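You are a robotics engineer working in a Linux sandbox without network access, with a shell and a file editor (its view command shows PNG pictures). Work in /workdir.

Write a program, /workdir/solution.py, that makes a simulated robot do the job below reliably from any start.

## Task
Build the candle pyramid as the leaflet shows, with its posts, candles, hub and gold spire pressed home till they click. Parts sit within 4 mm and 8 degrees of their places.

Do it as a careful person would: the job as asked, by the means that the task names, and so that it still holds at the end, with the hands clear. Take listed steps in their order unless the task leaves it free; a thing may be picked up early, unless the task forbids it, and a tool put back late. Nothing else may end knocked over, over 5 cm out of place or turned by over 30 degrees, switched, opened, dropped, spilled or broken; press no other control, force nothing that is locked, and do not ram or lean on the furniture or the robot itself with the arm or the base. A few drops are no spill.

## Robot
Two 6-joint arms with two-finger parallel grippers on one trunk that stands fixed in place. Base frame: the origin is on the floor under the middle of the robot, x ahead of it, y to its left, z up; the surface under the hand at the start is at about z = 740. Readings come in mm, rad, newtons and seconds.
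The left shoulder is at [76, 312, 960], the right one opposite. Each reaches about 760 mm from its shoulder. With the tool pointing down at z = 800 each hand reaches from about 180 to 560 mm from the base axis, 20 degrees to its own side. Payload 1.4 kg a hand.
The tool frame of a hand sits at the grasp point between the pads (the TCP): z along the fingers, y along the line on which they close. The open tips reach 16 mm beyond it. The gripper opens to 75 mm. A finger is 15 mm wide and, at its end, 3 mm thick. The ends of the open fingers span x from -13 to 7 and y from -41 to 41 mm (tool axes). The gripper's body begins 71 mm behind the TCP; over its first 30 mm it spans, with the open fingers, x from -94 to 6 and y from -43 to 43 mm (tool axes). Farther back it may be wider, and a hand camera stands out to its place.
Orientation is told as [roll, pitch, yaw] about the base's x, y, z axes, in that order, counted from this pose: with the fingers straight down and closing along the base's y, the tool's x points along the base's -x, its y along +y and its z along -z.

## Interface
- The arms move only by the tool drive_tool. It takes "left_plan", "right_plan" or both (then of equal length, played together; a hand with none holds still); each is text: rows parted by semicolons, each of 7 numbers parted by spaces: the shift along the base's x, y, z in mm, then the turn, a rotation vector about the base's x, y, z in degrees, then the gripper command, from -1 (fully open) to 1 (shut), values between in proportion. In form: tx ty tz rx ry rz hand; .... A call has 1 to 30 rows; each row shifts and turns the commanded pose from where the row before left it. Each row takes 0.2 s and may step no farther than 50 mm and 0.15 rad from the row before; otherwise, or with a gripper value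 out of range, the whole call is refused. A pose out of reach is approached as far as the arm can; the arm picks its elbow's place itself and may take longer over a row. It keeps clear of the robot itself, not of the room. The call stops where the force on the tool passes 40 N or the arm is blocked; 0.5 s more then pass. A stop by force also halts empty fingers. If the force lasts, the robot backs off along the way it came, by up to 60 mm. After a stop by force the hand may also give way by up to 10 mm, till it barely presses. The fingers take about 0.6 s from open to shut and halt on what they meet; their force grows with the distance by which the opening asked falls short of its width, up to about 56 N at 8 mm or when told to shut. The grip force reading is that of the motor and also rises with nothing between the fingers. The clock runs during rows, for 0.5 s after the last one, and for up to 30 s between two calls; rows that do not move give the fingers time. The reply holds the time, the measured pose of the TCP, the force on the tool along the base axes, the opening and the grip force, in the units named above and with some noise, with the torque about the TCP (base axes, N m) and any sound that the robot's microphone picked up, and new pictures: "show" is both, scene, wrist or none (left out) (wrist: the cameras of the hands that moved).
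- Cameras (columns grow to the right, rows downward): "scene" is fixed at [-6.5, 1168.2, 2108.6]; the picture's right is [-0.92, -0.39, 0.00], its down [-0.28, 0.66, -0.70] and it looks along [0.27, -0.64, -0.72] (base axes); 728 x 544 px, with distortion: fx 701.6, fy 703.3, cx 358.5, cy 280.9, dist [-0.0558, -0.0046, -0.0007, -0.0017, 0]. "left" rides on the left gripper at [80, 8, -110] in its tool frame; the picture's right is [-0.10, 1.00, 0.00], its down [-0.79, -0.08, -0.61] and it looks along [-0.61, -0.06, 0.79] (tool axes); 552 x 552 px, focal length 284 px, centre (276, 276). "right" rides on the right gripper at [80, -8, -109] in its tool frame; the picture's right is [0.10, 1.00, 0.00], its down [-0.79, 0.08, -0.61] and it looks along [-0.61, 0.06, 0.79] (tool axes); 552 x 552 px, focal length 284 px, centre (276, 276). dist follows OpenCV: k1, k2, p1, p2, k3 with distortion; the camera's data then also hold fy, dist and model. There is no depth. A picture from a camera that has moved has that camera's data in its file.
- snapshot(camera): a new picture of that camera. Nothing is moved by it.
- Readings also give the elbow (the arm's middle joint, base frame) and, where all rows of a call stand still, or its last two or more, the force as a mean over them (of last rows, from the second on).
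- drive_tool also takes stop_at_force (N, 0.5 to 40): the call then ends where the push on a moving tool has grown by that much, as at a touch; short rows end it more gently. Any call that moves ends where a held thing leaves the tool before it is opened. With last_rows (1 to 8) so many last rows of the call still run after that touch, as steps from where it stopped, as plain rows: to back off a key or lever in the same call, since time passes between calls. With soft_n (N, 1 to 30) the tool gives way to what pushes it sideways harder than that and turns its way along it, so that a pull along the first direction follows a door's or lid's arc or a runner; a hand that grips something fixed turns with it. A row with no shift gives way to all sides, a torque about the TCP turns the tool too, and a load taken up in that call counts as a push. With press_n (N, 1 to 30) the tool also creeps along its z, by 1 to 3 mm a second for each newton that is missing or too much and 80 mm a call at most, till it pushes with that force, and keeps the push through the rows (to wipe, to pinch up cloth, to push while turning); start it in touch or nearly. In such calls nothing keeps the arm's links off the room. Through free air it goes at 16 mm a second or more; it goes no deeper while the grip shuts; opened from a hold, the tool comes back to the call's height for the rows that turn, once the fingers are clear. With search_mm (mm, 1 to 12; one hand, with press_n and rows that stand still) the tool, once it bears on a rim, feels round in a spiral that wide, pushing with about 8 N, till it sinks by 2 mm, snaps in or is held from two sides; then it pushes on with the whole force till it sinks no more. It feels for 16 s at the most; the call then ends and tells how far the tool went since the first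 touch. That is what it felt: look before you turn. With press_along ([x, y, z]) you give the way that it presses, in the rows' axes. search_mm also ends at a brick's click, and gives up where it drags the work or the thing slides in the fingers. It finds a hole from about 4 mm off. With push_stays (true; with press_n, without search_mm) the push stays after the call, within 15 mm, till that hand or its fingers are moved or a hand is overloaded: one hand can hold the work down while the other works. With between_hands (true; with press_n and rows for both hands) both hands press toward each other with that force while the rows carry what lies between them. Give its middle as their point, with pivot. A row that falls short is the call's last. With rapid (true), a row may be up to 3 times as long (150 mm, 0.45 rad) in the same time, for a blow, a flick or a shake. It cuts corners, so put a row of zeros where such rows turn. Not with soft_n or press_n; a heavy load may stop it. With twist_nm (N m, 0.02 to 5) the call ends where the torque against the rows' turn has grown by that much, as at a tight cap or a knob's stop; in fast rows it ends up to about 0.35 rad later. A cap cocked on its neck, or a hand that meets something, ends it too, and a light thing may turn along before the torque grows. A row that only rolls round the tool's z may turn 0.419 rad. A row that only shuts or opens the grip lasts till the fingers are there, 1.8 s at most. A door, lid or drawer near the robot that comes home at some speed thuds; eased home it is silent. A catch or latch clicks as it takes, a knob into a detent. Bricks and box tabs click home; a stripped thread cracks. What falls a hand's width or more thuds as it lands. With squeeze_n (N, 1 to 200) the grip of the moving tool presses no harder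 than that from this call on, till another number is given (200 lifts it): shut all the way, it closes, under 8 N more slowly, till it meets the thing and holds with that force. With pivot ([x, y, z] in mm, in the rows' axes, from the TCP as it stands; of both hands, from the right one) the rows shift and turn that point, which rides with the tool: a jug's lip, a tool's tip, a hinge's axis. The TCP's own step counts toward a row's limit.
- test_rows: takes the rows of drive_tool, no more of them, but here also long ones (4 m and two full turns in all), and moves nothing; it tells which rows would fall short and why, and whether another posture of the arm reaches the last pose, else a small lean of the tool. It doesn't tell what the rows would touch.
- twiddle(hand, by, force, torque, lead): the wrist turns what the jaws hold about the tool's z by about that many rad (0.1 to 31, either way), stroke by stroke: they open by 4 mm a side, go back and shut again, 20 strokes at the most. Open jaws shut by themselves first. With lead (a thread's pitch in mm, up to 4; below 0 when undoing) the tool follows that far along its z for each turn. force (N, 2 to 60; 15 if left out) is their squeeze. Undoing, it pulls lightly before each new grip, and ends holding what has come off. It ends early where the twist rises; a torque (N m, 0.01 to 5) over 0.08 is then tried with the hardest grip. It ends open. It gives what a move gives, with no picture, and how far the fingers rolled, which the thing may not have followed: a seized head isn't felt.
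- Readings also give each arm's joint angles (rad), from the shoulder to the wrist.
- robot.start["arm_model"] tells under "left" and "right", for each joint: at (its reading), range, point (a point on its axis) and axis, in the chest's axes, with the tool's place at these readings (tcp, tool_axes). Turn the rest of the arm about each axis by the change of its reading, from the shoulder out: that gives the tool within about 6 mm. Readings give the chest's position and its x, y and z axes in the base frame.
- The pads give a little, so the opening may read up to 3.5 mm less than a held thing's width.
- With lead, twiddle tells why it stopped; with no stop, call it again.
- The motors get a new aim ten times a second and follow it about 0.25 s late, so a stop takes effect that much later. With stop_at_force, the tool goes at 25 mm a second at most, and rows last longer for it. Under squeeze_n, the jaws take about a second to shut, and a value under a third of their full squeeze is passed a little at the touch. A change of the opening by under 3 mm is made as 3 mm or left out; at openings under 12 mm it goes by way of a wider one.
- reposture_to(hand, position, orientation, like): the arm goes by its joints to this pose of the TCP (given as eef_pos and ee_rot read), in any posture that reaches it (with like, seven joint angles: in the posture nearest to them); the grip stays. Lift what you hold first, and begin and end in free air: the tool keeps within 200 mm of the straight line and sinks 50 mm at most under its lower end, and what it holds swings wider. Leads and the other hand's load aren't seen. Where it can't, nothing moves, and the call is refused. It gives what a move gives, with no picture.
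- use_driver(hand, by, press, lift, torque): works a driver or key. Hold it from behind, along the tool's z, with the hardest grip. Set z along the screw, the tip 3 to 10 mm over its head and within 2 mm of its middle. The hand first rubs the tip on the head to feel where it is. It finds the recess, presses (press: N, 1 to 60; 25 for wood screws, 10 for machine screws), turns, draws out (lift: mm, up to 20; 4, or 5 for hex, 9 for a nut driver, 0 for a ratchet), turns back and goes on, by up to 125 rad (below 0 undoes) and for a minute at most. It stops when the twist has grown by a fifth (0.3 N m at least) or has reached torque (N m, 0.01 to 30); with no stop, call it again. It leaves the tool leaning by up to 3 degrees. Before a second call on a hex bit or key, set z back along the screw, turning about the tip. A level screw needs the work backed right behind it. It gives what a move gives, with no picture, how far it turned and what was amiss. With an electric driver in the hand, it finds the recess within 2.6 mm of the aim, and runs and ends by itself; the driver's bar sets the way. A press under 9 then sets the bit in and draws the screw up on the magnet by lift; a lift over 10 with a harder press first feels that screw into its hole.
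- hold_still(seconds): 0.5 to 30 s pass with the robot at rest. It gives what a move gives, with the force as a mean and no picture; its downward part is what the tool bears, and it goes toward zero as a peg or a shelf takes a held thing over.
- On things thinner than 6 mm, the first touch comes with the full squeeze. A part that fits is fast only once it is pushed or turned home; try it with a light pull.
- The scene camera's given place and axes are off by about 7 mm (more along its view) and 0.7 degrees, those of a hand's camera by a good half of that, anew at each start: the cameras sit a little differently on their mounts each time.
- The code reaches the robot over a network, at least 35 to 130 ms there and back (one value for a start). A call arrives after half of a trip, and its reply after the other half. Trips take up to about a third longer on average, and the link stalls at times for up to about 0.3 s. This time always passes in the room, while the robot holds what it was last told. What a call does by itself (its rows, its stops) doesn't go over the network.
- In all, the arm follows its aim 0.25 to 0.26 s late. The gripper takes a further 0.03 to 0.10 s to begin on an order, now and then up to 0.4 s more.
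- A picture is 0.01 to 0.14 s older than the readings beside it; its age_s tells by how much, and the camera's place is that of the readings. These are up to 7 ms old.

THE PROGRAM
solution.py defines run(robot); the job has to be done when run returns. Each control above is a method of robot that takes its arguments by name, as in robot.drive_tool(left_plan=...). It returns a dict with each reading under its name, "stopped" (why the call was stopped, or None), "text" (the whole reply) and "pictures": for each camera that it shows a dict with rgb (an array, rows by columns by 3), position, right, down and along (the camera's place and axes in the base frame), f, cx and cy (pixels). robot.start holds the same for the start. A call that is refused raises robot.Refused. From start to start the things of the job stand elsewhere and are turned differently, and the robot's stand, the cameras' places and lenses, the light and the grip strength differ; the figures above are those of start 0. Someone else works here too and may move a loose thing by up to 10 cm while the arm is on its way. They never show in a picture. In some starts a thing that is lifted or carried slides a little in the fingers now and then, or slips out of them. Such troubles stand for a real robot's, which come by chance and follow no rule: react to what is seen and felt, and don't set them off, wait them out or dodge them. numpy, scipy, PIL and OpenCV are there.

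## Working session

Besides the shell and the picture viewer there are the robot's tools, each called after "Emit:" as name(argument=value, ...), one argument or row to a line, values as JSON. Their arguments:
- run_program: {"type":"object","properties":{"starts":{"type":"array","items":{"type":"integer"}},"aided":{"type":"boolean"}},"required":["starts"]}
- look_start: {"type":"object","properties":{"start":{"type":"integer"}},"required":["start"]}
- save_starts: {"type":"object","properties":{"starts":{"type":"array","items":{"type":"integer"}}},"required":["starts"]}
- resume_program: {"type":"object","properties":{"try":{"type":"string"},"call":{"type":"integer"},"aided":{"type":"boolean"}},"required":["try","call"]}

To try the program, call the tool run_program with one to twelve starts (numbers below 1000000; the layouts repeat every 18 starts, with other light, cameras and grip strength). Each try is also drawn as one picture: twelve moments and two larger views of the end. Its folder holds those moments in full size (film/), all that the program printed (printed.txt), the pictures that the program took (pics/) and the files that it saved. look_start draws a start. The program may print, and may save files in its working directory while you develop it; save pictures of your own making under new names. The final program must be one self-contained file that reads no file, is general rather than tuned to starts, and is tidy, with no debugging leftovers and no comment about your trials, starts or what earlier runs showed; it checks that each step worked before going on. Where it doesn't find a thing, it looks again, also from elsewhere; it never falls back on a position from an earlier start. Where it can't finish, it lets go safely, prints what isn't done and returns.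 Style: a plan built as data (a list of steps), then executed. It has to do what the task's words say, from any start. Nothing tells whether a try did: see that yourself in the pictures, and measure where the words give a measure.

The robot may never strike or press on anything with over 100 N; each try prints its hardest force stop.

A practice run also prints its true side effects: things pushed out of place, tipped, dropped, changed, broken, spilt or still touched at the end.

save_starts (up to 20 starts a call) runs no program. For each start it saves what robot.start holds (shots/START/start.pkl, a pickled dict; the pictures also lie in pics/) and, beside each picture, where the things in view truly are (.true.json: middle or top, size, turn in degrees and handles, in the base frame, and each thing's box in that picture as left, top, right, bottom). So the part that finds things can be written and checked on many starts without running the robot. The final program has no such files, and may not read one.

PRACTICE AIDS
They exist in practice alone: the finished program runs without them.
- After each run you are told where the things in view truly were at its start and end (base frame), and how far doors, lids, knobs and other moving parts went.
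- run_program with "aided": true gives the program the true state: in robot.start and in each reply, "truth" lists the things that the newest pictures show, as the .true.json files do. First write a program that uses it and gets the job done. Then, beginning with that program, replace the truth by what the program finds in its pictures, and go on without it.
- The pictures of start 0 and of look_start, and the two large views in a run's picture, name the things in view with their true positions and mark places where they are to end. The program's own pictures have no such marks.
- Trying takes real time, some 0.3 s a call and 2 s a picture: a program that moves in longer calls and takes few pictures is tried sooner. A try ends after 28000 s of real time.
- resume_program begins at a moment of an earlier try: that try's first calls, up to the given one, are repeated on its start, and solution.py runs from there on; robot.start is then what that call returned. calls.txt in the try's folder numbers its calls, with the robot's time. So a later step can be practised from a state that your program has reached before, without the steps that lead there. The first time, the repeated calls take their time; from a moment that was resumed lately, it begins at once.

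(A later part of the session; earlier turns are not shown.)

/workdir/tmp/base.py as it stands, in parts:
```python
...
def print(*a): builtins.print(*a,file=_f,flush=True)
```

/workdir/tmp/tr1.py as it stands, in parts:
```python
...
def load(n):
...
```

Emit:
run_program(
  starts=[529,530,531,532,533,534,535,536,537,538,539,540],
)

```text
start 529: the program ran to its end; ended at 1178 s after 703 calls; force stops 0; side effects: none; picture: runs/041_start529/film.png
truly, at the start (base frame, mm): pyramid base middle [462.0, -38.0, 772.0], turned -80.0 degrees; turntable middle [553.0, 147.0, 821.0], turned -89.0 degrees; little fir middle [365.0, 340.0, 767.0], turned -68.0 degrees; little fir middle [477.0, 161.0, 767.0], turned -97.0 degrees; little toadstool middle [323.0, 168.0, 760.0], turned -91.0 degrees; crown plate middle [534.0, -271.0, 745.0], turned -75.0 degrees; fan vane middle [390.0, -247.0, 766.0], turned -4.0 degrees; fan vane middle [386.0, -293.0, 766.0], turned -4.0 degrees; fan vane middle [382.0, -339.0, 766.0], turned -4.0 degrees; fan vane middle [379.0, -385.0, 766.0], turned -4.0 degrees; fan vane middle [375.0, -431.0, 766.0], turned -4.0 degrees; fan vane middle [372.0, -476.0, 766.0], turned -4.0 degrees; turned post middle [540.0, 377.0, 821.0], turned -58.0 degrees; red candle middle [489.0, 345.0, 781.0], turned -58.0 degrees; turned post middle [569.0, 331.0, 821.0], turned -58.0 degrees; red candle middle [519.0, 299.0, 781.0], turned -58.0 degrees
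truly, at the end (base frame, mm): pyramid base middle [462.0, -38.0, 772.0], turned -80.0 degrees; turntable middle [462.0, -38.0, 844.0], turned -80.0 degrees; little fir middle [472.0, -8.0, 798.0], turned -178.0 degrees; little fir middle [482.0, -61.0, 798.0], turned 48.0 degrees; little toadstool middle [432.0, -43.0, 791.0], turned -52.0 degrees; crown plate middle [478.0, -36.0, 890.0], turned -80.0 degrees; fan vane middle [451.0, 21.0, 939.0], turned 100.0 degrees; fan vane middle [406.0, -17.0, 939.0], turned 160.0 degrees; fan vane middle [415.0, -75.0, 939.0], turned -142.0 degrees; fan vane middle [472.0, -97.0, 939.0], turned -80.0 degrees; fan vane middle [518.0, -58.0, 939.0], turned -20.0 degrees; fan vane middle [508.0, 1.0, 939.0], turned 40.0 degrees; turned post middle [440.0, -100.0, 824.0], turned -90.0 degrees; red candle middle [376.0, -54.0, 797.0], turned -115.0 degrees; turned post middle [527.0, -26.0, 824.0], turned -136.0 degrees; red candle middle [519.0, -105.0, 797.0], turned -89.0 degrees
The pyramid is built.

start 530: the program ran to its end; ended at 1105 s after 664 calls; force stops 0; side effects: none; picture: runs/041_start530/film.png
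truly, at the start (base frame, mm): pyramid base middle [476.0, -102.0, 772.0], turned -77.0 degrees; turntable middle [607.0, 95.0, 821.0], turned -77.0 degrees; little fir middle [432.0, 292.0, 767.0], turned -94.0 degrees; little fir middle [389.0, 166.0, 767.0], turned -106.0 degrees; little toadstool middle [412.0, 62.0, 760.0], turned -81.0 degrees; crown plate middle [647.0, -337.0, 745.0], turned -88.0 degrees; fan vane middle [387.0, -275.0, 766.0], turned 11.0 degrees; fan vane middle [395.0, -321.0, 766.0], turned 11.0 degrees; fan vane middle [404.0, -366.0, 766.0], turned 11.0 degrees; fan vane middle [414.0, -411.0, 766.0], turned 11.0 degrees; fan vane middle [423.0, -456.0, 766.0], turned 11.0 degrees; fan vane middle [432.0, -501.0, 766.0], turned 11.0 degrees; turned post middle [550.0, 362.0, 821.0], turned -64.0 degrees; red candle middle [496.0, 336.0, 781.0], turned -64.0 degrees; turned post middle [574.0, 312.0, 821.0], turned -64.0 degrees; red candle middle [520.0, 286.0, 781.0], turned -64.0 degrees
truly, at the end (base frame, mm): pyramid base middle [476.0, -101.0, 772.0], turned -77.0 degrees; turntable middle [476.0, -101.0, 844.0], turned -78.0 degrees; little fir middle [486.0, -72.0, 798.0], turned 165.0 degrees; little fir middle [497.0, -124.0, 798.0], turned 42.0 degrees; little toadstool middle [446.0, -107.0, 791.0], turned -34.0 degrees; crown plate middle [493.0, -98.0, 890.0], turned -77.0 degrees; fan vane middle [419.0, -83.0, 939.0], turned 162.0 degrees; fan vane middle [464.0, -43.0, 939.0], turned 102.0 degrees; fan vane middle [432.0, -141.0, 939.0], turned -138.0 degrees; fan vane middle [489.0, -160.0, 939.0], turned -78.0 degrees; fan vane middle [533.0, -120.0, 939.0], turned -18.0 degrees; fan vane middle [521.0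, -61.0, 939.0], turned 42.0 degrees; turned post middle [457.0, -164.0, 824.0], turned -99.0 degrees; red candle middle [536.0, -166.0, 797.0], turned -106.0 degrees; turned post middle [541.0, -87.0, 824.0], turned -141.0 degrees; red candle middle [503.0, -17.0, 797.0], turned -102.0 degrees
The pyramid is built.

start 531: the program ran to its end; ended at 1124 s after 704 calls; force stops 0; side effects: none; picture: runs/041_start531/film.png
truly, at the start (base frame, mm): pyramid base middle [466.0, -29.0, 772.0], turned -89.0 degrees; turntable middle [652.0, 139.0, 821.0], turned -87.0 degrees; little fir middle [353.0, 330.0, 767.0], turned -91.0 degrees; little fir middle [492.0, 177.0, 767.0], turned -76.0 degrees; little toadstool middle [415.0, 173.0, 760.0], turned -115.0 degrees; crown plate middle [540.0, -258.0, 745.0], turned -96.0 degrees; fan vane middle [344.0, -220.0, 766.0], turned 8.0 degrees; fan vane middle [350.0, -265.0, 766.0], turned 8.0 degrees; fan vane middle [356.0, -311.0, 766.0], turned 8.0 degrees; fan vane middle [363.0, -356.0, 766.0], turned 8.0 degrees; fan vane middle [369.0, -402.0, 766.0], turned 8.0 degrees; fan vane middle [375.0, -448.0, 766.0], turned 8.0 degrees; turned post middle [631.0, 377.0, 821.0], turned -67.0 degrees; red candle middle [576.0, 353.0, 781.0], turned -67.0 degrees; turned post middle [653.0, 326.0, 821.0], turned -67.0 degrees; red candle middle [598.0, 303.0, 781.0], turned -67.0 degrees
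truly, at the end (base frame, mm): pyramid base middle [466.0, -29.0, 772.0], turned -89.0 degrees; turntable middle [465.0, -29.0, 844.0], turned -89.0 degrees; little fir middle [482.0, -56.0, 798.0], turned 1.0 degrees; little fir middle [481.0, -2.0, 798.0], turned -167.0 degrees; little toadstool middle [435.0, -30.0, 791.0], turned -98.0 degrees; crown plate middle [483.0, -29.0, 890.0], turned -89.0 degrees; fan vane middle [466.0, -89.0, 939.0], turned -89.0 degrees; fan vane middle [518.0, -59.0, 939.0], turned -29.0 degrees; fan vane middle [517.0, 1.0, 939.0], turned 31.0 degrees; fan vane middle [413.0, 0.0, 939.0], turned 151.0 degrees; fan vane middle [413.0, -59.0, 939.0], turned -151.0 degrees; fan vane middle [465.0, 31.0, 939.0], turned 91.0 degrees; turned post middle [433.0, -87.0, 824.0], turned -95.0 degrees; red candle middle [509.0, 47.0, 797.0], turned -120.0 degrees; turned post middle [532.0, -29.0, 824.0], turned -150.0 degrees; red candle middle [378.0, -30.0, 797.0], turned -120.0 degrees
The pyramid is built.

start 532: the program ran to its end; ended at 1203 s after 683 calls; force stops 0; side effects: none; picture: runs/041_start532/film.png
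truly, at the start (base frame, mm): pyramid base middle [514.0, -42.0, 772.0], turned -108.0 degrees; turntable middle [576.0, 172.0, 821.0], turned -91.0 degrees; little fir middle [308.0, 252.0, 767.0], turned -120.0 degrees; little fir middle [485.0, 151.0, 767.0], turned -67.0 degrees; little toadstool middle [318.0, 116.0, 760.0], turned -88.0 degrees; crown plate middle [609.0, -312.0, 745.0], turned -93.0 degrees; fan vane middle [412.0, -227.0, 766.0], turned -10.0 degrees; fan vane middle [404.0, -273.0, 766.0], turned -10.0 degrees; fan vane middle [395.0, -318.0, 766.0], turned -10.0 degrees; fan vane middle [387.0, -363.0, 766.0], turned -10.0 degrees; fan vane middle [379.0, -408.0, 766.0], turned -10.0 degrees; fan vane middle [371.0, -454.0, 766.0], turned -10.0 degrees; turned post middle [500.0, 380.0, 821.0], turned -86.0 degrees; red candle middle [440.0, 376.0, 781.0], turned -86.0 degrees; turned post middle [504.0, 325.0, 821.0], turned -86.0 degrees; red candle middle [444.0, 321.0, 781.0], turned -86.0 degrees
truly, at the end (base frame, mm): pyramid base middle [516.0, -44.0, 772.0], turned -109.0 degrees; turntable middle [515.0, -44.0, 844.0], turned -108.0 degrees; little fir middle [522.0, -74.0, 798.0], turned -97.0 degrees; little fir middle [538.0, -22.0, 798.0], turned -179.0 degrees; little toadstool middle [486.0, -34.0, 791.0], turned -42.0 degrees; crown plate middle [532.0, -49.0, 890.0], turned -108.0 degrees; fan vane middle [535.0, 13.0, 939.0], turned 72.0 degrees; fan vane middle [476.0, 1.0, 939.0], turned 131.0 degrees; fan vane middle [555.0, -88.0, 939.0], turned -49.0 degrees; fan vane middle [496.0, -100.0, 939.0], turned -108.0 degrees; fan vane middle [456.0, -54.0, 939.0], turned -170.0 degrees; fan vane middle [574.0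, -32.0, 939.0], turned 11.0 degrees; turned post middle [579.0, -65.0, 824.0], turned 180.0 degrees; red candle middle [581.0, 14.0, 797.0], turned -169.0 degrees; turned post middle [466.0, -88.0, 824.0], turned -133.0 degrees; red candle middle [432.0, -16.0, 797.0], turned -133.0 degrees
The pyramid is built.

start 533: the program ran to its end; ended at 1210 s after 725 calls; force stops 0; side effects: none; picture: runs/041_start533/film.png
truly, at the start (base frame, mm): pyramid base middle [501.0, -37.0, 772.0], turned -82.0 degrees; turntable middle [469.0, 172.0, 821.0], turned -99.0 degrees; little fir middle [451.0, 360.0, 767.0], turned -120.0 degrees; little fir middle [463.0, 265.0, 767.0], turned -64.0 degrees; little toadstool middle [332.0, 141.0, 760.0], turned -57.0 degrees; crown plate middle [531.0, -282.0, 745.0], turned -95.0 degrees; fan vane middle [363.0, -258.0, 766.0], turned -10.0 degrees; fan vane middle [355.0, -303.0, 766.0], turned -10.0 degrees; fan vane middle [347.0, -349.0, 766.0], turned -10.0 degrees; fan vane middle [339.0, -394.0, 766.0], turned -10.0 degrees; fan vane middle [331.0, -439.0, 766.0], turned -10.0 degrees; fan vane middle [323.0, -484.0, 766.0], turned -10.0 degrees; turned post middle [634.0, 375.0, 821.0], turned -95.0 degrees; red candle middle [574.0, 380.0, 781.0], turned -95.0 degrees; turned post middle [629.0, 320.0, 821.0], turned -95.0 degrees; red candle middle [569.0, 325.0, 781.0], turned -95.0 degrees
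truly, at the end (base frame, mm): pyramid base middle [500.0, -37.0, 772.0], turned -82.0 degrees; turntable middle [500.0, -37.0, 844.0], turned -80.0 degrees; little fir middle [511.0, -8.0, 798.0], turned 126.0 degrees; little fir middle [520.0, -61.0, 798.0], turned 70.0 degrees; little toadstool middle [470.0, -42.0, 791.0], turned -13.0 degrees; crown plate middle [517.0, -35.0, 890.0], turned -82.0 degrees; fan vane middle [489.0, 22.0, 939.0], turned 101.0 degrees; fan vane middle [511.0, -96.0, 939.0], turned -79.0 degrees; fan vane middle [444.0, -17.0, 939.0], turned 161.0 degrees; fan vane middle [453.0, -75.0, 939.0], turned -142.0 degrees; fan vane middle [557.0, -57.0, 939.0], turned -19.0 degrees; fan vane middle [545.0, 2.0, 939.0], turned 41.0 degrees; turned post middle [460.0, 15.0, 824.0], turned -138.0 degrees; red candle middle [413.0, -50.0, 797.0], turned -152.0 degrees; turned post middle [566.0, -28.0, 824.0], turned -172.0 degrees; red candle middle [555.0, -106.0, 797.0], turned -133.0 degrees
The pyramid is built.

start 534: the program ran to its end; ended at 1174 s after 674 calls; force stops 0; side effects: none; picture: runs/041_start534/film.png
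truly, at the start (base frame, mm): pyramid base middle [507.0, -61.0, 772.0], turned -75.0 degrees; turntable middle [505.0, 143.0, 821.0], turned -79.0 degrees; little fir middle [306.0, 222.0, 767.0], turned -62.0 degrees; little fir middle [400.0, 108.0, 767.0], turned -107.0 degrees; little toadstool middle [287.0, 135.0, 760.0], turned -122.0 degrees; crown plate middle [555.0, -301.0, 745.0], turned -86.0 degrees; fan vane middle [401.0, -283.0, 766.0], turned -14.0 degrees; fan vane middle [389.0, -328.0, 766.0], turned -14.0 degrees; fan vane middle [377.0, -372.0, 766.0], turned -14.0 degrees; fan vane middle [366.0, -417.0, 766.0], turned -15.0 degrees; fan vane middle [354.0, -461.0, 766.0], turned -15.0 degrees; fan vane middle [343.0, -506.0, 766.0], turned -15.0 degrees; turned post middle [541.0, 360.0, 821.0], turned -83.0 degrees; red candle middle [481.0, 353.0, 781.0], turned -83.0 degrees; turned post middle [548.0, 305.0, 821.0], turned -83.0 degrees; red candle middle [488.0, 298.0, 781.0], turned -83.0 degrees
truly, at the end (base frame, mm): pyramid base middle [508.0, -63.0, 772.0], turned -77.0 degrees; turntable middle [508.0, -63.0, 844.0], turned -77.0 degrees; little fir middle [530.0, -85.0, 798.0], turned 5.0 degrees; little fir middle [517.0, -33.0, 798.0], turned 172.0 degrees; little toadstool middle [478.0, -70.0, 791.0], turned -170.0 degrees; crown plate middle [504.0, -79.0, 890.0], turned 163.0 degrees; fan vane middle [494.0, -5.0, 939.0], turned 103.0 degrees; fan vane middle [451.0, -45.0, 939.0], turned 163.0 degrees; fan vane middle [464.0, -104.0, 939.0], turned -137.0 degrees; fan vane middle [522.0, -121.0, 939.0], turned -77.0 degrees; fan vane middle [566.0, -80.0, 939.0], turned -17.0 degrees; fan vane middle [552.0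, -22.0, 939.0], turned 43.0 degrees; turned post middle [489.0, -126.0, 824.0], turned -112.0 degrees; red candle middle [534.0, 21.0, 797.0], turned -132.0 degrees; turned post middle [463.0, -15.0, 824.0], turned -122.0 degrees; red candle middle [423.0, -83.0, 797.0], turned -126.0 degrees
The pyramid is built.

start 535: the program ran to its end; ended at 1446 s after 691 calls; force stops 0; side effects: py crown on the floor; picture: runs/041_start535/film.png
truly, at the start (base frame, mm): pyramid base middle [496.0, -67.0, 772.0], turned -92.0 degrees; turntable middle [574.0, 131.0, 821.0], turned -92.0 degrees; little fir middle [453.0, 284.0, 767.0], turned -64.0 degrees; little fir middle [343.0, 117.0, 767.0], turned -63.0 degrees; little toadstool middle [489.0, 110.0, 760.0], turned -85.0 degrees; crown plate middle [520.0, -283.0, 745.0], turned -101.0 degrees; fan vane middle [379.0, -233.0, 766.0], turned 2.0 degrees; fan vane middle [381.0, -279.0, 766.0], turned 2.0 degrees; fan vane middle [382.0, -325.0, 766.0], turned 2.0 degrees; fan vane middle [384.0, -371.0, 766.0], turned 2.0 degrees; fan vane middle [385.0, -417.0, 766.0], turned 2.0 degrees; fan vane middle [387.0, -463.0, 766.0], turned 2.0 degrees; turned post middle [569.0, 373.0, 821.0], turned -82.0 degrees; red candle middle [509.0, 365.0, 781.0], turned -82.0 degrees; turned post middle [577.0, 319.0, 821.0], turned -82.0 degrees; red candle middle [517.0, 310.0, 781.0], turned -82.0 degrees
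truly, at the end (base frame, mm): pyramid base middle [496.0, -67.0, 772.0], turned -92.0 degrees; turntable middle [496.0, -68.0, 844.0], turned -137.0 degrees; little fir middle [527.0, -61.0, 798.0], turned 133.0 degrees; little fir middle [487.0, -97.0, 798.0], turned 29.0 degrees; little toadstool middle [475.0, -45.0, 791.0], turned -101.0 degrees; crown plate middle [245.0, 406.0, 5.0], turned 139.0 degrees; fan vane middle [379.0, -233.0, 766.0], turned 2.0 degrees; fan vane middle [381.0, -279.0, 766.0], turned 2.0 degrees; fan vane middle [382.0, -325.0, 766.0], turned 2.0 degrees; fan vane middle [384.0, -371.0, 766.0], turned 2.0 degrees; fan vane middle [385.0, -417.0, 766.0], turned 2.0 degrees; fan vane middle [387.0, -463.0, 766.0], turned 2.0 degrees; turned post middle [461.0, -123.0, 824.0], turned -118.0 degrees; red candle middle [537.0, -145.0, 797.0], turned -133.0 degrees; turned post middle [466.0, -9.0, 824.0], turned -126.0 degrees; red candle middle [408.0, -64.0, 797.0], turned -122.0 degrees
fit the crown plate: the crown plate does not show where it should
fit the crown plate: the crown plate does not show where it should
fit the crown plate: the crown plate does not show where it should
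fit the crown plate: the crown plate does not show where it should
fit the crown plate: the crown plate does not show where it should
fit the crown plate: the crown plate does not show where it should
fit the crown plate: the crown plate does not show where it should
fit the crown plate: the crown plate does not show where it should
Not done: fit the crown plate, fit the hub, fit the vane, fit the vane, fit the vane, fit the vane, fit the vane, fit the vane, fit the spire, replace the vane rack, align the turntable, finish

start 536: the program ran to its end; ended at 1128 s after 679 calls; force stops 0; side effects: none; picture: runs/041_start536/film.png
truly, at the start (base frame, mm): pyramid base middle [460.0, -50.0, 772.0], turned -96.0 degrees; turntable middle [468.0, 133.0, 821.0], turned -105.0 degrees; little fir middle [302.0, 229.0, 767.0], turned -57.0 degrees; little fir middle [317.0, 145.0, 767.0], turned -114.0 degrees; little toadstool middle [373.0, 144.0, 760.0], turned -65.0 degrees; crown plate middle [564.0, -285.0, 745.0], turned -93.0 degrees; fan vane middle [416.0, -271.0, 766.0], turned -8.0 degrees; fan vane middle [410.0, -316.0, 766.0], turned -8.0 degrees; fan vane middle [403.0, -362.0, 766.0], turned -8.0 degrees; fan vane middle [397.0, -407.0, 766.0], turned -8.0 degrees; fan vane middle [390.0, -453.0, 766.0], turned -8.0 degrees; fan vane middle [384.0, -498.0, 766.0], turned -8.0 degrees; turned post middle [520.0, 361.0, 821.0], turned -89.0 degrees; red candle middle [460.0, 360.0, 781.0], turned -89.0 degrees; turned post middle [520.0, 306.0, 821.0], turned -89.0 degrees; red candle middle [460.0, 305.0, 781.0], turned -89.0 degrees
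truly, at the end (base frame, mm): pyramid base middle [460.0, -50.0, 772.0], turned -96.0 degrees; turntable middle [460.0, -50.0, 844.0], turned -96.0 degrees; little fir middle [472.0, -78.0, 798.0], turned -13.0 degrees; little fir middle [478.0, -24.0, 798.0], turned 164.0 degrees; little toadstool middle [429.0, -46.0, 791.0], turned -36.0 degrees; crown plate middle [476.0, -52.0, 890.0], turned -97.0 degrees; fan vane middle [404.0, -72.0, 939.0], turned -158.0 degrees; fan vane middle [466.0, 10.0, 939.0], turned 83.0 degrees; fan vane middle [412.0, -14.0, 939.0], turned 143.0 degrees; fan vane middle [453.0, -109.0, 939.0], turned -97.0 degrees; fan vane middle [508.0, -85.0, 939.0], turned -37.0 degrees; fan vane middle [515.0, -26.0, 939.0], turned 23.0 degrees; turned post middle [526.0, -57.0, 824.0], turned 178.0 degrees; red candle middle [373.0, -40.0, 797.0], turned -147.0 degrees; turned post middle [421.0, -103.0, 824.0], turned -122.0 degrees; red candle middle [512.0, 21.0, 797.0], turned -147.0 degrees
fit the hub: the right arm stopped short
The pyramid is built.

start 537: the program ran to its end; ended at 1271 s after 747 calls; force stops 0; side effects: none; picture: runs/041_start537/film.png
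truly, at the start (base frame, mm): pyramid base middle [490.0, -85.0, 772.0], turned -92.0 degrees; turntable middle [613.0, 101.0, 821.0], turned -72.0 degrees; little fir middle [472.0, 218.0, 767.0], turned -84.0 degrees; little fir middle [365.0, 246.0, 767.0], turned -98.0 degrees; little toadstool middle [352.0, 118.0, 760.0], turned -106.0 degrees; crown plate middle [569.0, -303.0, 745.0], turned -84.0 degrees; fan vane middle [357.0, -278.0, 766.0], turned 4.0 degrees; fan vane middle [359.0, -324.0, 766.0], turned 4.0 degrees; fan vane middle [362.0, -370.0, 766.0], turned 4.0 degrees; fan vane middle [365.0, -416.0, 766.0], turned 4.0 degrees; fan vane middle [368.0, -462.0, 766.0], turned 4.0 degrees; fan vane middle [371.0, -508.0, 766.0], turned 4.0 degrees; turned post middle [615.0, 370.0, 821.0], turned -103.0 degrees; red candle middle [557.0, 384.0, 781.0], turned -103.0 degrees; turned post middle [603.0, 316.0, 821.0], turned -103.0 degrees; red candle middle [544.0, 330.0, 781.0], turned -103.0 degrees
truly, at the end (base frame, mm): pyramid base middle [492.0, -87.0, 772.0], turned -92.0 degrees; turntable middle [492.0, -86.0, 844.0], turned -91.0 degrees; little fir middle [507.0, -113.0, 798.0], turned 44.0 degrees; little fir middle [508.0, -59.0, 798.0], turned 161.0 degrees; little toadstool middle [461.0, -86.0, 791.0], turned -73.0 degrees; crown plate middle [509.0, -87.0, 890.0], turned -92.0 degrees; fan vane middle [440.0, -115.0, 939.0], turned -151.0 degrees; fan vane middle [492.0, -146.0, 939.0], turned -90.0 degrees; fan vane middle [492.0, -26.0, 939.0], turned 90.0 degrees; fan vane middle [440.0, -56.0, 939.0], turned 150.0 degrees; fan vane middle [544.0, -116.0, 939.0], turned -30.0 degrees; fan vane middle [544.0, -56.0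, 939.0], turned 30.0 degrees; turned post middle [558.0, -89.0, 824.0], turned 179.0 degrees; red candle middle [404.0, -84.0, 797.0], turned -163.0 degrees; turned post middle [461.0, -28.0, 824.0], turned -146.0 degrees; red candle middle [539.0, -12.0, 797.0], turned -163.0 degrees
The pyramid is built.

start 538: the program ran to its end; ended at 1229 s after 710 calls; force stops 0; side effects: none; picture: runs/041_start538/film.png
truly, at the start (base frame, mm): pyramid base middle [489.0, -36.0, 772.0], turned -103.0 degrees; turntable middle [622.0, 167.0, 821.0], turned -79.0 degrees; little fir middle [312.0, 222.0, 767.0], turned -85.0 degrees; little fir middle [342.0, 273.0, 767.0], turned -52.0 degrees; little toadstool middle [446.0, 191.0, 760.0], turned -124.0 degrees; crown plate middle [553.0, -276.0, 745.0], turned -78.0 degrees; fan vane middle [408.0, -237.0, 766.0], turned -17.0 degrees; fan vane middle [394.0, -281.0, 766.0], turned -17.0 degrees; fan vane middle [380.0, -325.0, 766.0], turned -17.0 degrees; fan vane middle [367.0, -369.0, 766.0], turned -17.0 degrees; fan vane middle [353.0, -413.0, 766.0], turned -17.0 degrees; fan vane middle [340.0, -457.0, 766.0], turned -17.0 degrees; turned post middle [504.0, 409.0, 821.0], turned -66.0 degrees; red candle middle [449.0, 384.0, 781.0], turned -66.0 degrees; turned post middle [527.0, 359.0, 821.0], turned -66.0 degrees; red candle middle [472.0, 334.0, 781.0], turned -66.0 degrees
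truly, at the end (base frame, mm): pyramid base middle [489.0, -36.0, 772.0], turned -103.0 degrees; turntable middle [489.0, -35.0, 844.0], turned -103.0 degrees; little fir middle [510.0, -12.0, 798.0], turned 77.0 degrees; little fir middle [498.0, -65.0, 798.0], turned 15.0 degrees; little toadstool middle [459.0, -28.0, 791.0], turned -143.0 degrees; crown plate middle [506.0, -39.0, 890.0], turned -103.0 degrees; fan vane middle [503.0, 23.0, 939.0], turned 77.0 degrees; fan vane middle [445.0, 6.0, 939.0], turned 137.0 degrees; fan vane middle [431.0, -51.0, 939.0], turned -165.0 degrees; fan vane middle [532.0, -76.0, 939.0], turned -43.0 degrees; fan vane middle [475.0, -93.0, 939.0], turned -103.0 degrees; fan vane middle [546.0, -18.0, 939.0], turned 17.0 degrees; turned post middle [444.0, -84.0, 824.0], turned -119.0 degrees; red candle middle [515.0, -120.0, 797.0], turned -142.0 degrees; turned post middle [470.0, 28.0, 824.0], turned -113.0 degrees; red candle middle [549.0, 29.0, 797.0], turned -133.0 degrees
The pyramid is built.

start 539: the program ran to its end; ended at 1220 s after 709 calls; force stops 0; side effects: none; picture: runs/041_start539/film.png
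truly, at the start (base frame, mm): pyramid base middle [474.0, -76.0, 772.0], turned -89.0 degrees; turntable middle [541.0, 150.0, 821.0], turned -73.0 degrees; little fir middle [290.0, 179.0, 767.0], turned -63.0 degrees; little fir middle [438.0, 188.0, 767.0], turned -128.0 degrees; little toadstool middle [345.0, 144.0, 760.0], turned -79.0 degrees; crown plate middle [522.0, -281.0, 745.0], turned -94.0 degrees; fan vane middle [328.0, -247.0, 766.0], turned 12.0 degrees; fan vane middle [337.0, -292.0, 766.0], turned 12.0 degrees; fan vane middle [346.0, -337.0, 766.0], turned 12.0 degrees; fan vane middle [356.0, -382.0, 766.0], turned 12.0 degrees; fan vane middle [365.0, -427.0, 766.0], turned 12.0 degrees; fan vane middle [375.0, -472.0, 766.0], turned 12.0 degrees; turned post middle [534.0, 362.0, 821.0], turned -95.0 degrees; red candle middle [474.0, 367.0, 781.0], turned -95.0 degrees; turned post middle [529.0, 307.0, 821.0], turned -95.0 degrees; red candle middle [469.0, 312.0, 781.0], turned -95.0 degrees
truly, at the end (base frame, mm): pyramid base middle [474.0, -76.0, 772.0], turned -89.0 degrees; turntable middle [473.0, -76.0, 844.0], turned -88.0 degrees; little fir middle [490.0, -102.0, 798.0], turned -20.0 degrees; little fir middle [488.0, -48.0, 798.0], turned 138.0 degrees; little toadstool middle [442.0, -77.0, 791.0], turned -51.0 degrees; crown plate middle [491.0, -76.0, 890.0], turned -89.0 degrees; fan vane middle [420.0, -48.0, 939.0], turned 152.0 degrees; fan vane middle [422.0, -107.0, 939.0], turned -150.0 degrees; fan vane middle [475.0, -136.0, 939.0], turned -88.0 degrees; fan vane middle [526.0, -104.0, 939.0], turned -28.0 degrees; fan vane middle [524.0, -44.0, 939.0], turned 32.0 degrees; fan vane middle [471.0, -16.0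, 939.0], turned 92.0 degrees; turned post middle [439.0, -20.0, 824.0], turned -139.0 degrees; red candle middle [386.0, -78.0, 797.0], turned -159.0 degrees; turned post middle [540.0, -75.0, 824.0], turned -179.0 degrees; red candle middle [516.0, 1.0, 797.0], turned -149.0 degrees
The pyramid is built.

start 540: the program ran to its end; ended at 1197 s after 702 calls; force stops 0; side effects: none; picture: runs/041_start540/film.png
truly, at the start (base frame, mm): pyramid base middle [450.0, -48.0, 772.0], turned -81.0 degrees; turntable middle [556.0, 168.0, 821.0], turned -92.0 degrees; little fir middle [460.0, 372.0, 767.0], turned -86.0 degrees; little fir middle [355.0, 236.0, 767.0], turned -115.0 degrees; little toadstool middle [438.0, 124.0, 760.0], turned -92.0 degrees; crown plate middle [528.0, -291.0, 745.0], turned -100.0 degrees; fan vane middle [379.0, -251.0, 766.0], turned -12.0 degrees; fan vane middle [369.0, -297.0, 766.0], turned -12.0 degrees; fan vane middle [359.0, -342.0, 766.0], turned -12.0 degrees; fan vane middle [350.0, -386.0, 766.0], turned -12.0 degrees; fan vane middle [340.0, -431.0, 766.0], turned -12.0 degrees; fan vane middle [330.0, -476.0, 766.0], turned -12.0 degrees; turned post middle [618.0, 366.0, 821.0], turned -105.0 degrees; red candle middle [560.0, 382.0, 781.0], turned -105.0 degrees; turned post middle [603.0, 313.0, 821.0], turned -105.0 degrees; red candle middle [545.0, 329.0, 781.0], turned -105.0 degrees
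truly, at the end (base frame, mm): pyramid base middle [450.0, -48.0, 772.0], turned -81.0 degrees; turntable middle [450.0, -48.0, 844.0], turned -82.0 degrees; little fir middle [461.0, -19.0, 798.0], turned 145.0 degrees; little fir middle [469.0, -72.0, 798.0], turned 15.0 degrees; little toadstool middle [419.0, -52.0, 791.0], turned -61.0 degrees; crown plate middle [466.0, -45.0, 890.0], turned -81.0 degrees; fan vane middle [441.0, 11.0, 939.0], turned 99.0 degrees; fan vane middle [394.0, -26.0, 939.0], turned 159.0 degrees; fan vane middle [459.0, -107.0, 939.0], turned -81.0 degrees; fan vane middle [402.0, -84.0, 939.0], turned -143.0 degrees; fan vane middle [505.0, -70.0, 939.0], turned -21.0 degrees; fan vane middle [496.0, -11.0, 939.0], turned 38.0 degrees; turned post middle [408.0, 3.0, 824.0], turned -151.0 degrees; red candle middle [363.0, -62.0, 797.0], turned -162.0 degrees; turned post middle [515.0, -38.0, 824.0], turned 169.0 degrees; red candle middle [505.0, -116.0, 797.0], turned -150.0 degrees
The pyramid is built.
```

```bash
cd /workdir; ls runs/041_start535 runs/041_start535/pics | head -20; ls runs/041_start535/pics | wc -l; sed -n '325,440p' runs/041_start535/calls.txt | cut -c1-170
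```

```text
runs/041_start535:
calls.txt
film
film.png
pics
printed.txt
solution.py

runs/041_start535/pics:
000_left.json
000_left.png
000_right.json
000_right.png
000_scene.json
000_scene.png
001_left.json
001_left.png
003_right.json
003_right.png
008_right.json
476
325 595.1 s drive_tool
326 596.3 s drive_tool
327 597.6 s drive_tool
328 599.6 s drive_tool
329 600.6 s drive_tool
330 602.7 s drive_tool
331 602.8 s snapshot
332 605.8 s drive_tool
333 605.9 s snapshot
334 607.9 s drive_tool
335 608.0 s snapshot
336 609.5 s drive_tool
337 610.6 s drive_tool
338 612.3 s drive_tool
339 612.4 s snapshot
340 616.7 s drive_tool
341 616.9 s snapshot
342 619.3 s drive_tool
343 619.5 s snapshot
344 622.5 s drive_tool
345 622.7 s snapshot
346 624.6 s drive_tool
347 626.2 s drive_tool
348 627.9 s drive_tool
349 629.1 s drive_tool
350 630.4 s drive_tool
351 632.4 s drive_tool
352 633.5 s drive_tool
353 635.5 s drive_tool
354 635.7 s snapshot
355 642.1 s drive_tool
356 645.0 s drive_tool
357 645.1 s snapshot
358 646.9 s drive_tool
359 647.0 s snapshot
360 648.4 s drive_tool
361 649.4 s drive_tool
362 651.3 s drive_tool
363 651.4 s snapshot
364 657.6 s drive_tool
365 657.7 s snapshot
366 659.8 s drive_tool
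367 661.5 s drive_tool
368 662.5 s drive_tool
369 663.6 s drive_tool
370 665.4 s drive_tool
371 665.5 s snapshot
372 667.7 s drive_tool
373 669.5 s drive_tool
374 673.0 s drive_tool
375 675.9 s drive_tool
376 676.1 s snapshot
377 679.7 s drive_tool
378 679.8 s snapshot
379 684.4 s drive_tool
380 684.6 s snapshot
381 689.4 s drive_tool
382 692.3 s drive_tool
383 692.4 s snapshot
384 693.7 s drive_tool
385 695.5 s drive_tool
386 698.0 s drive_tool
387 698.1 s snapshot
388 700.3 s drive_tool
389 700.4 s snapshot
390 705.5 s drive_tool
391 705.6 s snapshot
392 710.5 s drive_tool
393 710.7 s snapshot
394 716.2 s drive_tool
395 718.9 s drive_tool
396 719.1 s snapshot
397 723.9 s drive_tool
398 726.6 s drive_tool
399 726.8 s snapshot
400 732.6 s drive_tool
401 735.5 s drive_tool
402 735.6 s snapshot
403 740.5 s drive_tool
404 743.4 s drive_tool
405 743.6 s snapshot
406 748.2 s drive_tool
407 748.3 s snapshot
408 752.4 s drive_tool
409 752.6 s snapshot
410 757.2 s drive_tool
411 760.0 s drive_tool
412 760.1 s snapshot
413 764.7 s drive_tool
414 764.9 s snapshot
415 770.7 s drive_tool
416 772.8 s drive_tool
417 773.0 s snapshot
418 779.8 s drive_tool
419 779.9 s snapshot
420 785.6 s drive_tool
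421 788.5 s drive_tool
422 788.7 s snapshot
423 793.3 s drive_tool
424 795.2 s drive_tool
425 795.4 s snapshot
426 800.2 s drive_tool
427 800.4 s snapshot
428 804.5 s drive_tool
429 808.0 s drive_tool
430 808.2 s snapshot
431 813.0 s drive_tool
432 817.5 s drive_tool
433 817.7 s snapshot
434 819.0 s drive_tool
435 820.8 s drive_tool
436 823.3 s drive_tool
437 823.5 s snapshot
438 825.5 s drive_tool
439 825.6 s snapshot
440 831.0 s drive_tool
```

View /workdir/runs/041_start535/film.png

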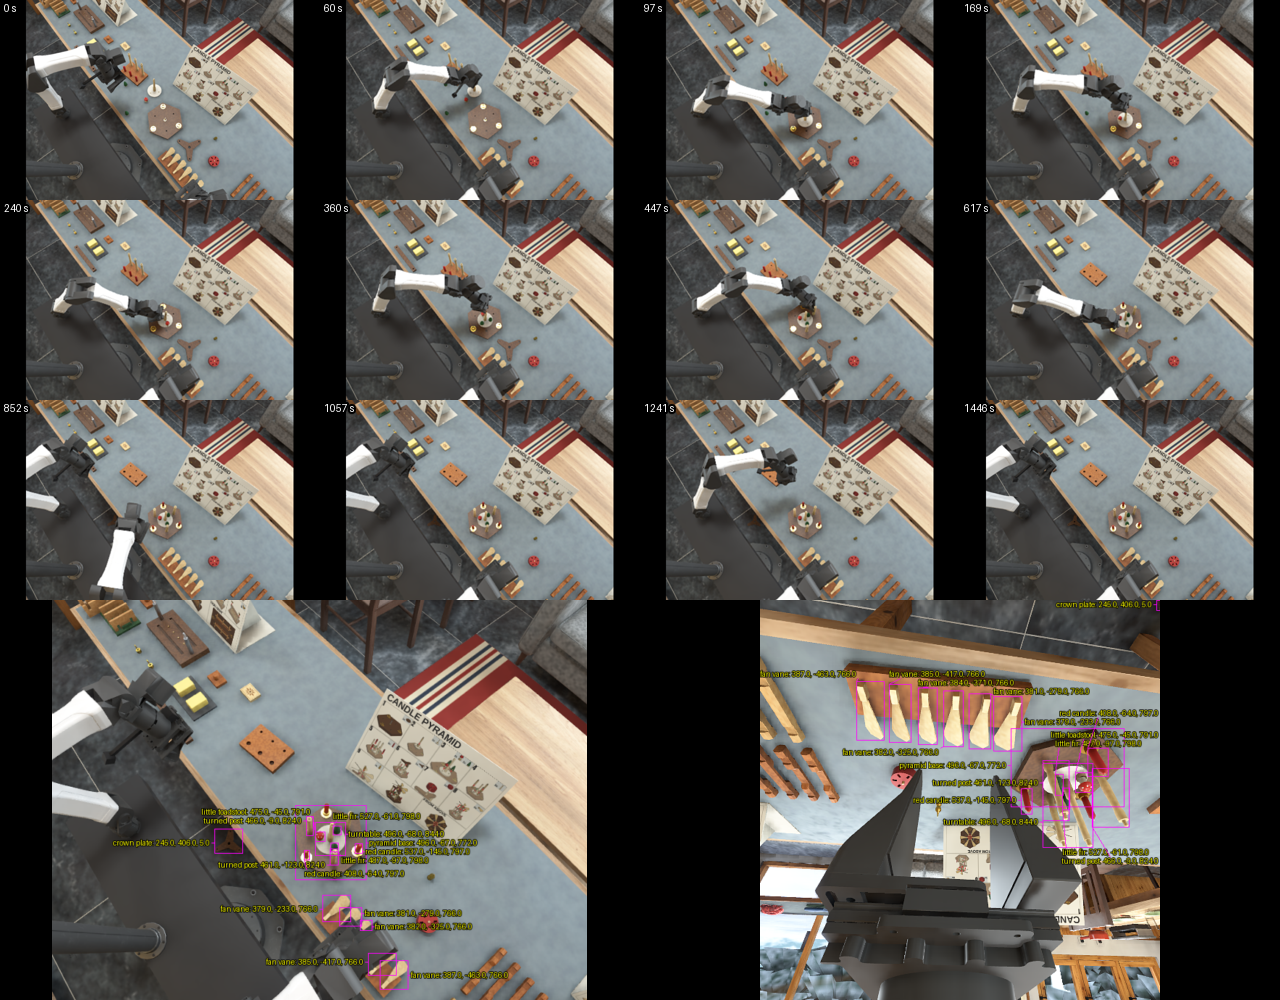

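```bash
cd /workdir && python3 - <<'E'
import cv2, numpy as np, glob, json, os
fs=[f for f in sorted(glob.glob('runs/041_start535/pics/*.png')) if 355<=int(os.path.basename(f)[:3])<=390]
ims=[]
for f in fs[:12]:
    im=cv2.imread(f)[::-1,::-1].copy(); j=json.load(open(f[:-4]+'.json'))
    cv2.putText(im,os.path.basename(f),(5,540),0,0.8,(0,255,255),2); ims.append(cv2.resize(im,(420,420)))
    print(f, j.get('position'))
while len(ims)<12: ims.append(ims[-1]*0)
cv2.imwrite('tmp/z.png',np.vstack([np.hstack(ims[k:k+4]) for k in (0,4,8)]))
E
```

```text
runs/041_start535/pics/356_left.png [470.0, 125.0, 866.1]
runs/041_start535/pics/358_left.png [470.4, 125.8, 846.2]
runs/041_start535/pics/360_left.png [468.4, 126.4, 845.1]
runs/041_start535/pics/370_left.png [468.0, 126.7, 899.2]
runs/041_start535/pics/372_left.png [379.9, 324.7, 899.5]
runs/041_start535/pics/374_left.png [378.8, 327.1, 847.0]
runs/041_start535/pics/378_left.png [376.9, 326.6, 864.3]
runs/041_start535/pics/381_left.png [320.6, 38.4, 884.2]
runs/041_start535/pics/383_left.png [321.6, 39.7, 865.4]
runs/041_start535/pics/385_left.png [321.4, 38.5, 865.1]
```

```bash
cd /workdir && python3 - <<'E'
import cv2, numpy as np, glob, json, os
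fs=sorted(glob.glob('runs/041_start535/pics/*.png'))[3:]
snaps=[l.split() for l in open('runs/041_start535/calls.txt') if 'snapshot' in l]
print(len(fs),len(snaps))
ims=[]
for f,s in zip(fs,snaps):
    if 354<=int(s[0])<=391:
        im=cv2.imread(f)[::-1,::-1].copy(); j=json.load(open(f[:-4]+'.json'))
        cv2.putText(im,s[0]+' '+os.path.basename(f),(5,540),0,0.8,(0,255,255),2); ims.append(cv2.resize(im,(420,420)))
        print(s,f, j.get('position'))
while len(ims)<12: ims.append(ims[-1]*0)
cv2.imwrite('tmp/z.png',np.vstack([np.hstack(ims[k:k+4]) for k in (0,4,8)]))
E
```

```text
235 235
['354', '635.7', 's', 'snapshot'] runs/041_start535/pics/394_left.png [320.7, 37.4, 917.1]
['357', '645.1', 's', 'snapshot'] runs/041_start535/pics/397_right.png [416.0, -272.5, 875.5]
['359', '647.0', 's', 'snapshot'] runs/041_start535/pics/399_right.png [412.5, -275.2, 843.3]
['363', '651.4', 's', 'snapshot'] runs/041_start535/pics/404_right.png [411.7, -277.5, 876.9]
['365', '657.7', 's', 'snapshot'] runs/041_start535/pics/406_right.png [266.6, -19.7, 854.5]
['371', '665.5', 's', 'snapshot'] runs/041_start535/pics/412_right.png [266.4, -21.4, 874.4]
['376', '676.1', 's', 'snapshot'] runs/041_start535/pics/417_left.png [169.6, 203.0, 1018.0]
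['378', '679.8', 's', 'snapshot'] runs/041_start535/pics/419_left.png [214.0, 134.7, 1043.5]
['380', '684.6', 's', 'snapshot'] runs/041_start535/pics/422_left.png [251.5, 254.7, 1001.0]
['383', '692.4', 's', 'snapshot'] runs/041_start535/pics/425_right.png [409.9, -132.1, 1006.8]
['387', '698.1', 's', 'snapshot'] runs/041_start535/pics/429_right.png [326.8, -165.8, 1141.5]
['389', '700.4', 's', 'snapshot'] runs/041_start535/pics/431_right.png [313.6, -103.3, 1040.7]
['391', '705.6', 's', 'snapshot'] runs/041_start535/pics/433_right.png [390.0, -92.4, 1016.3]
```

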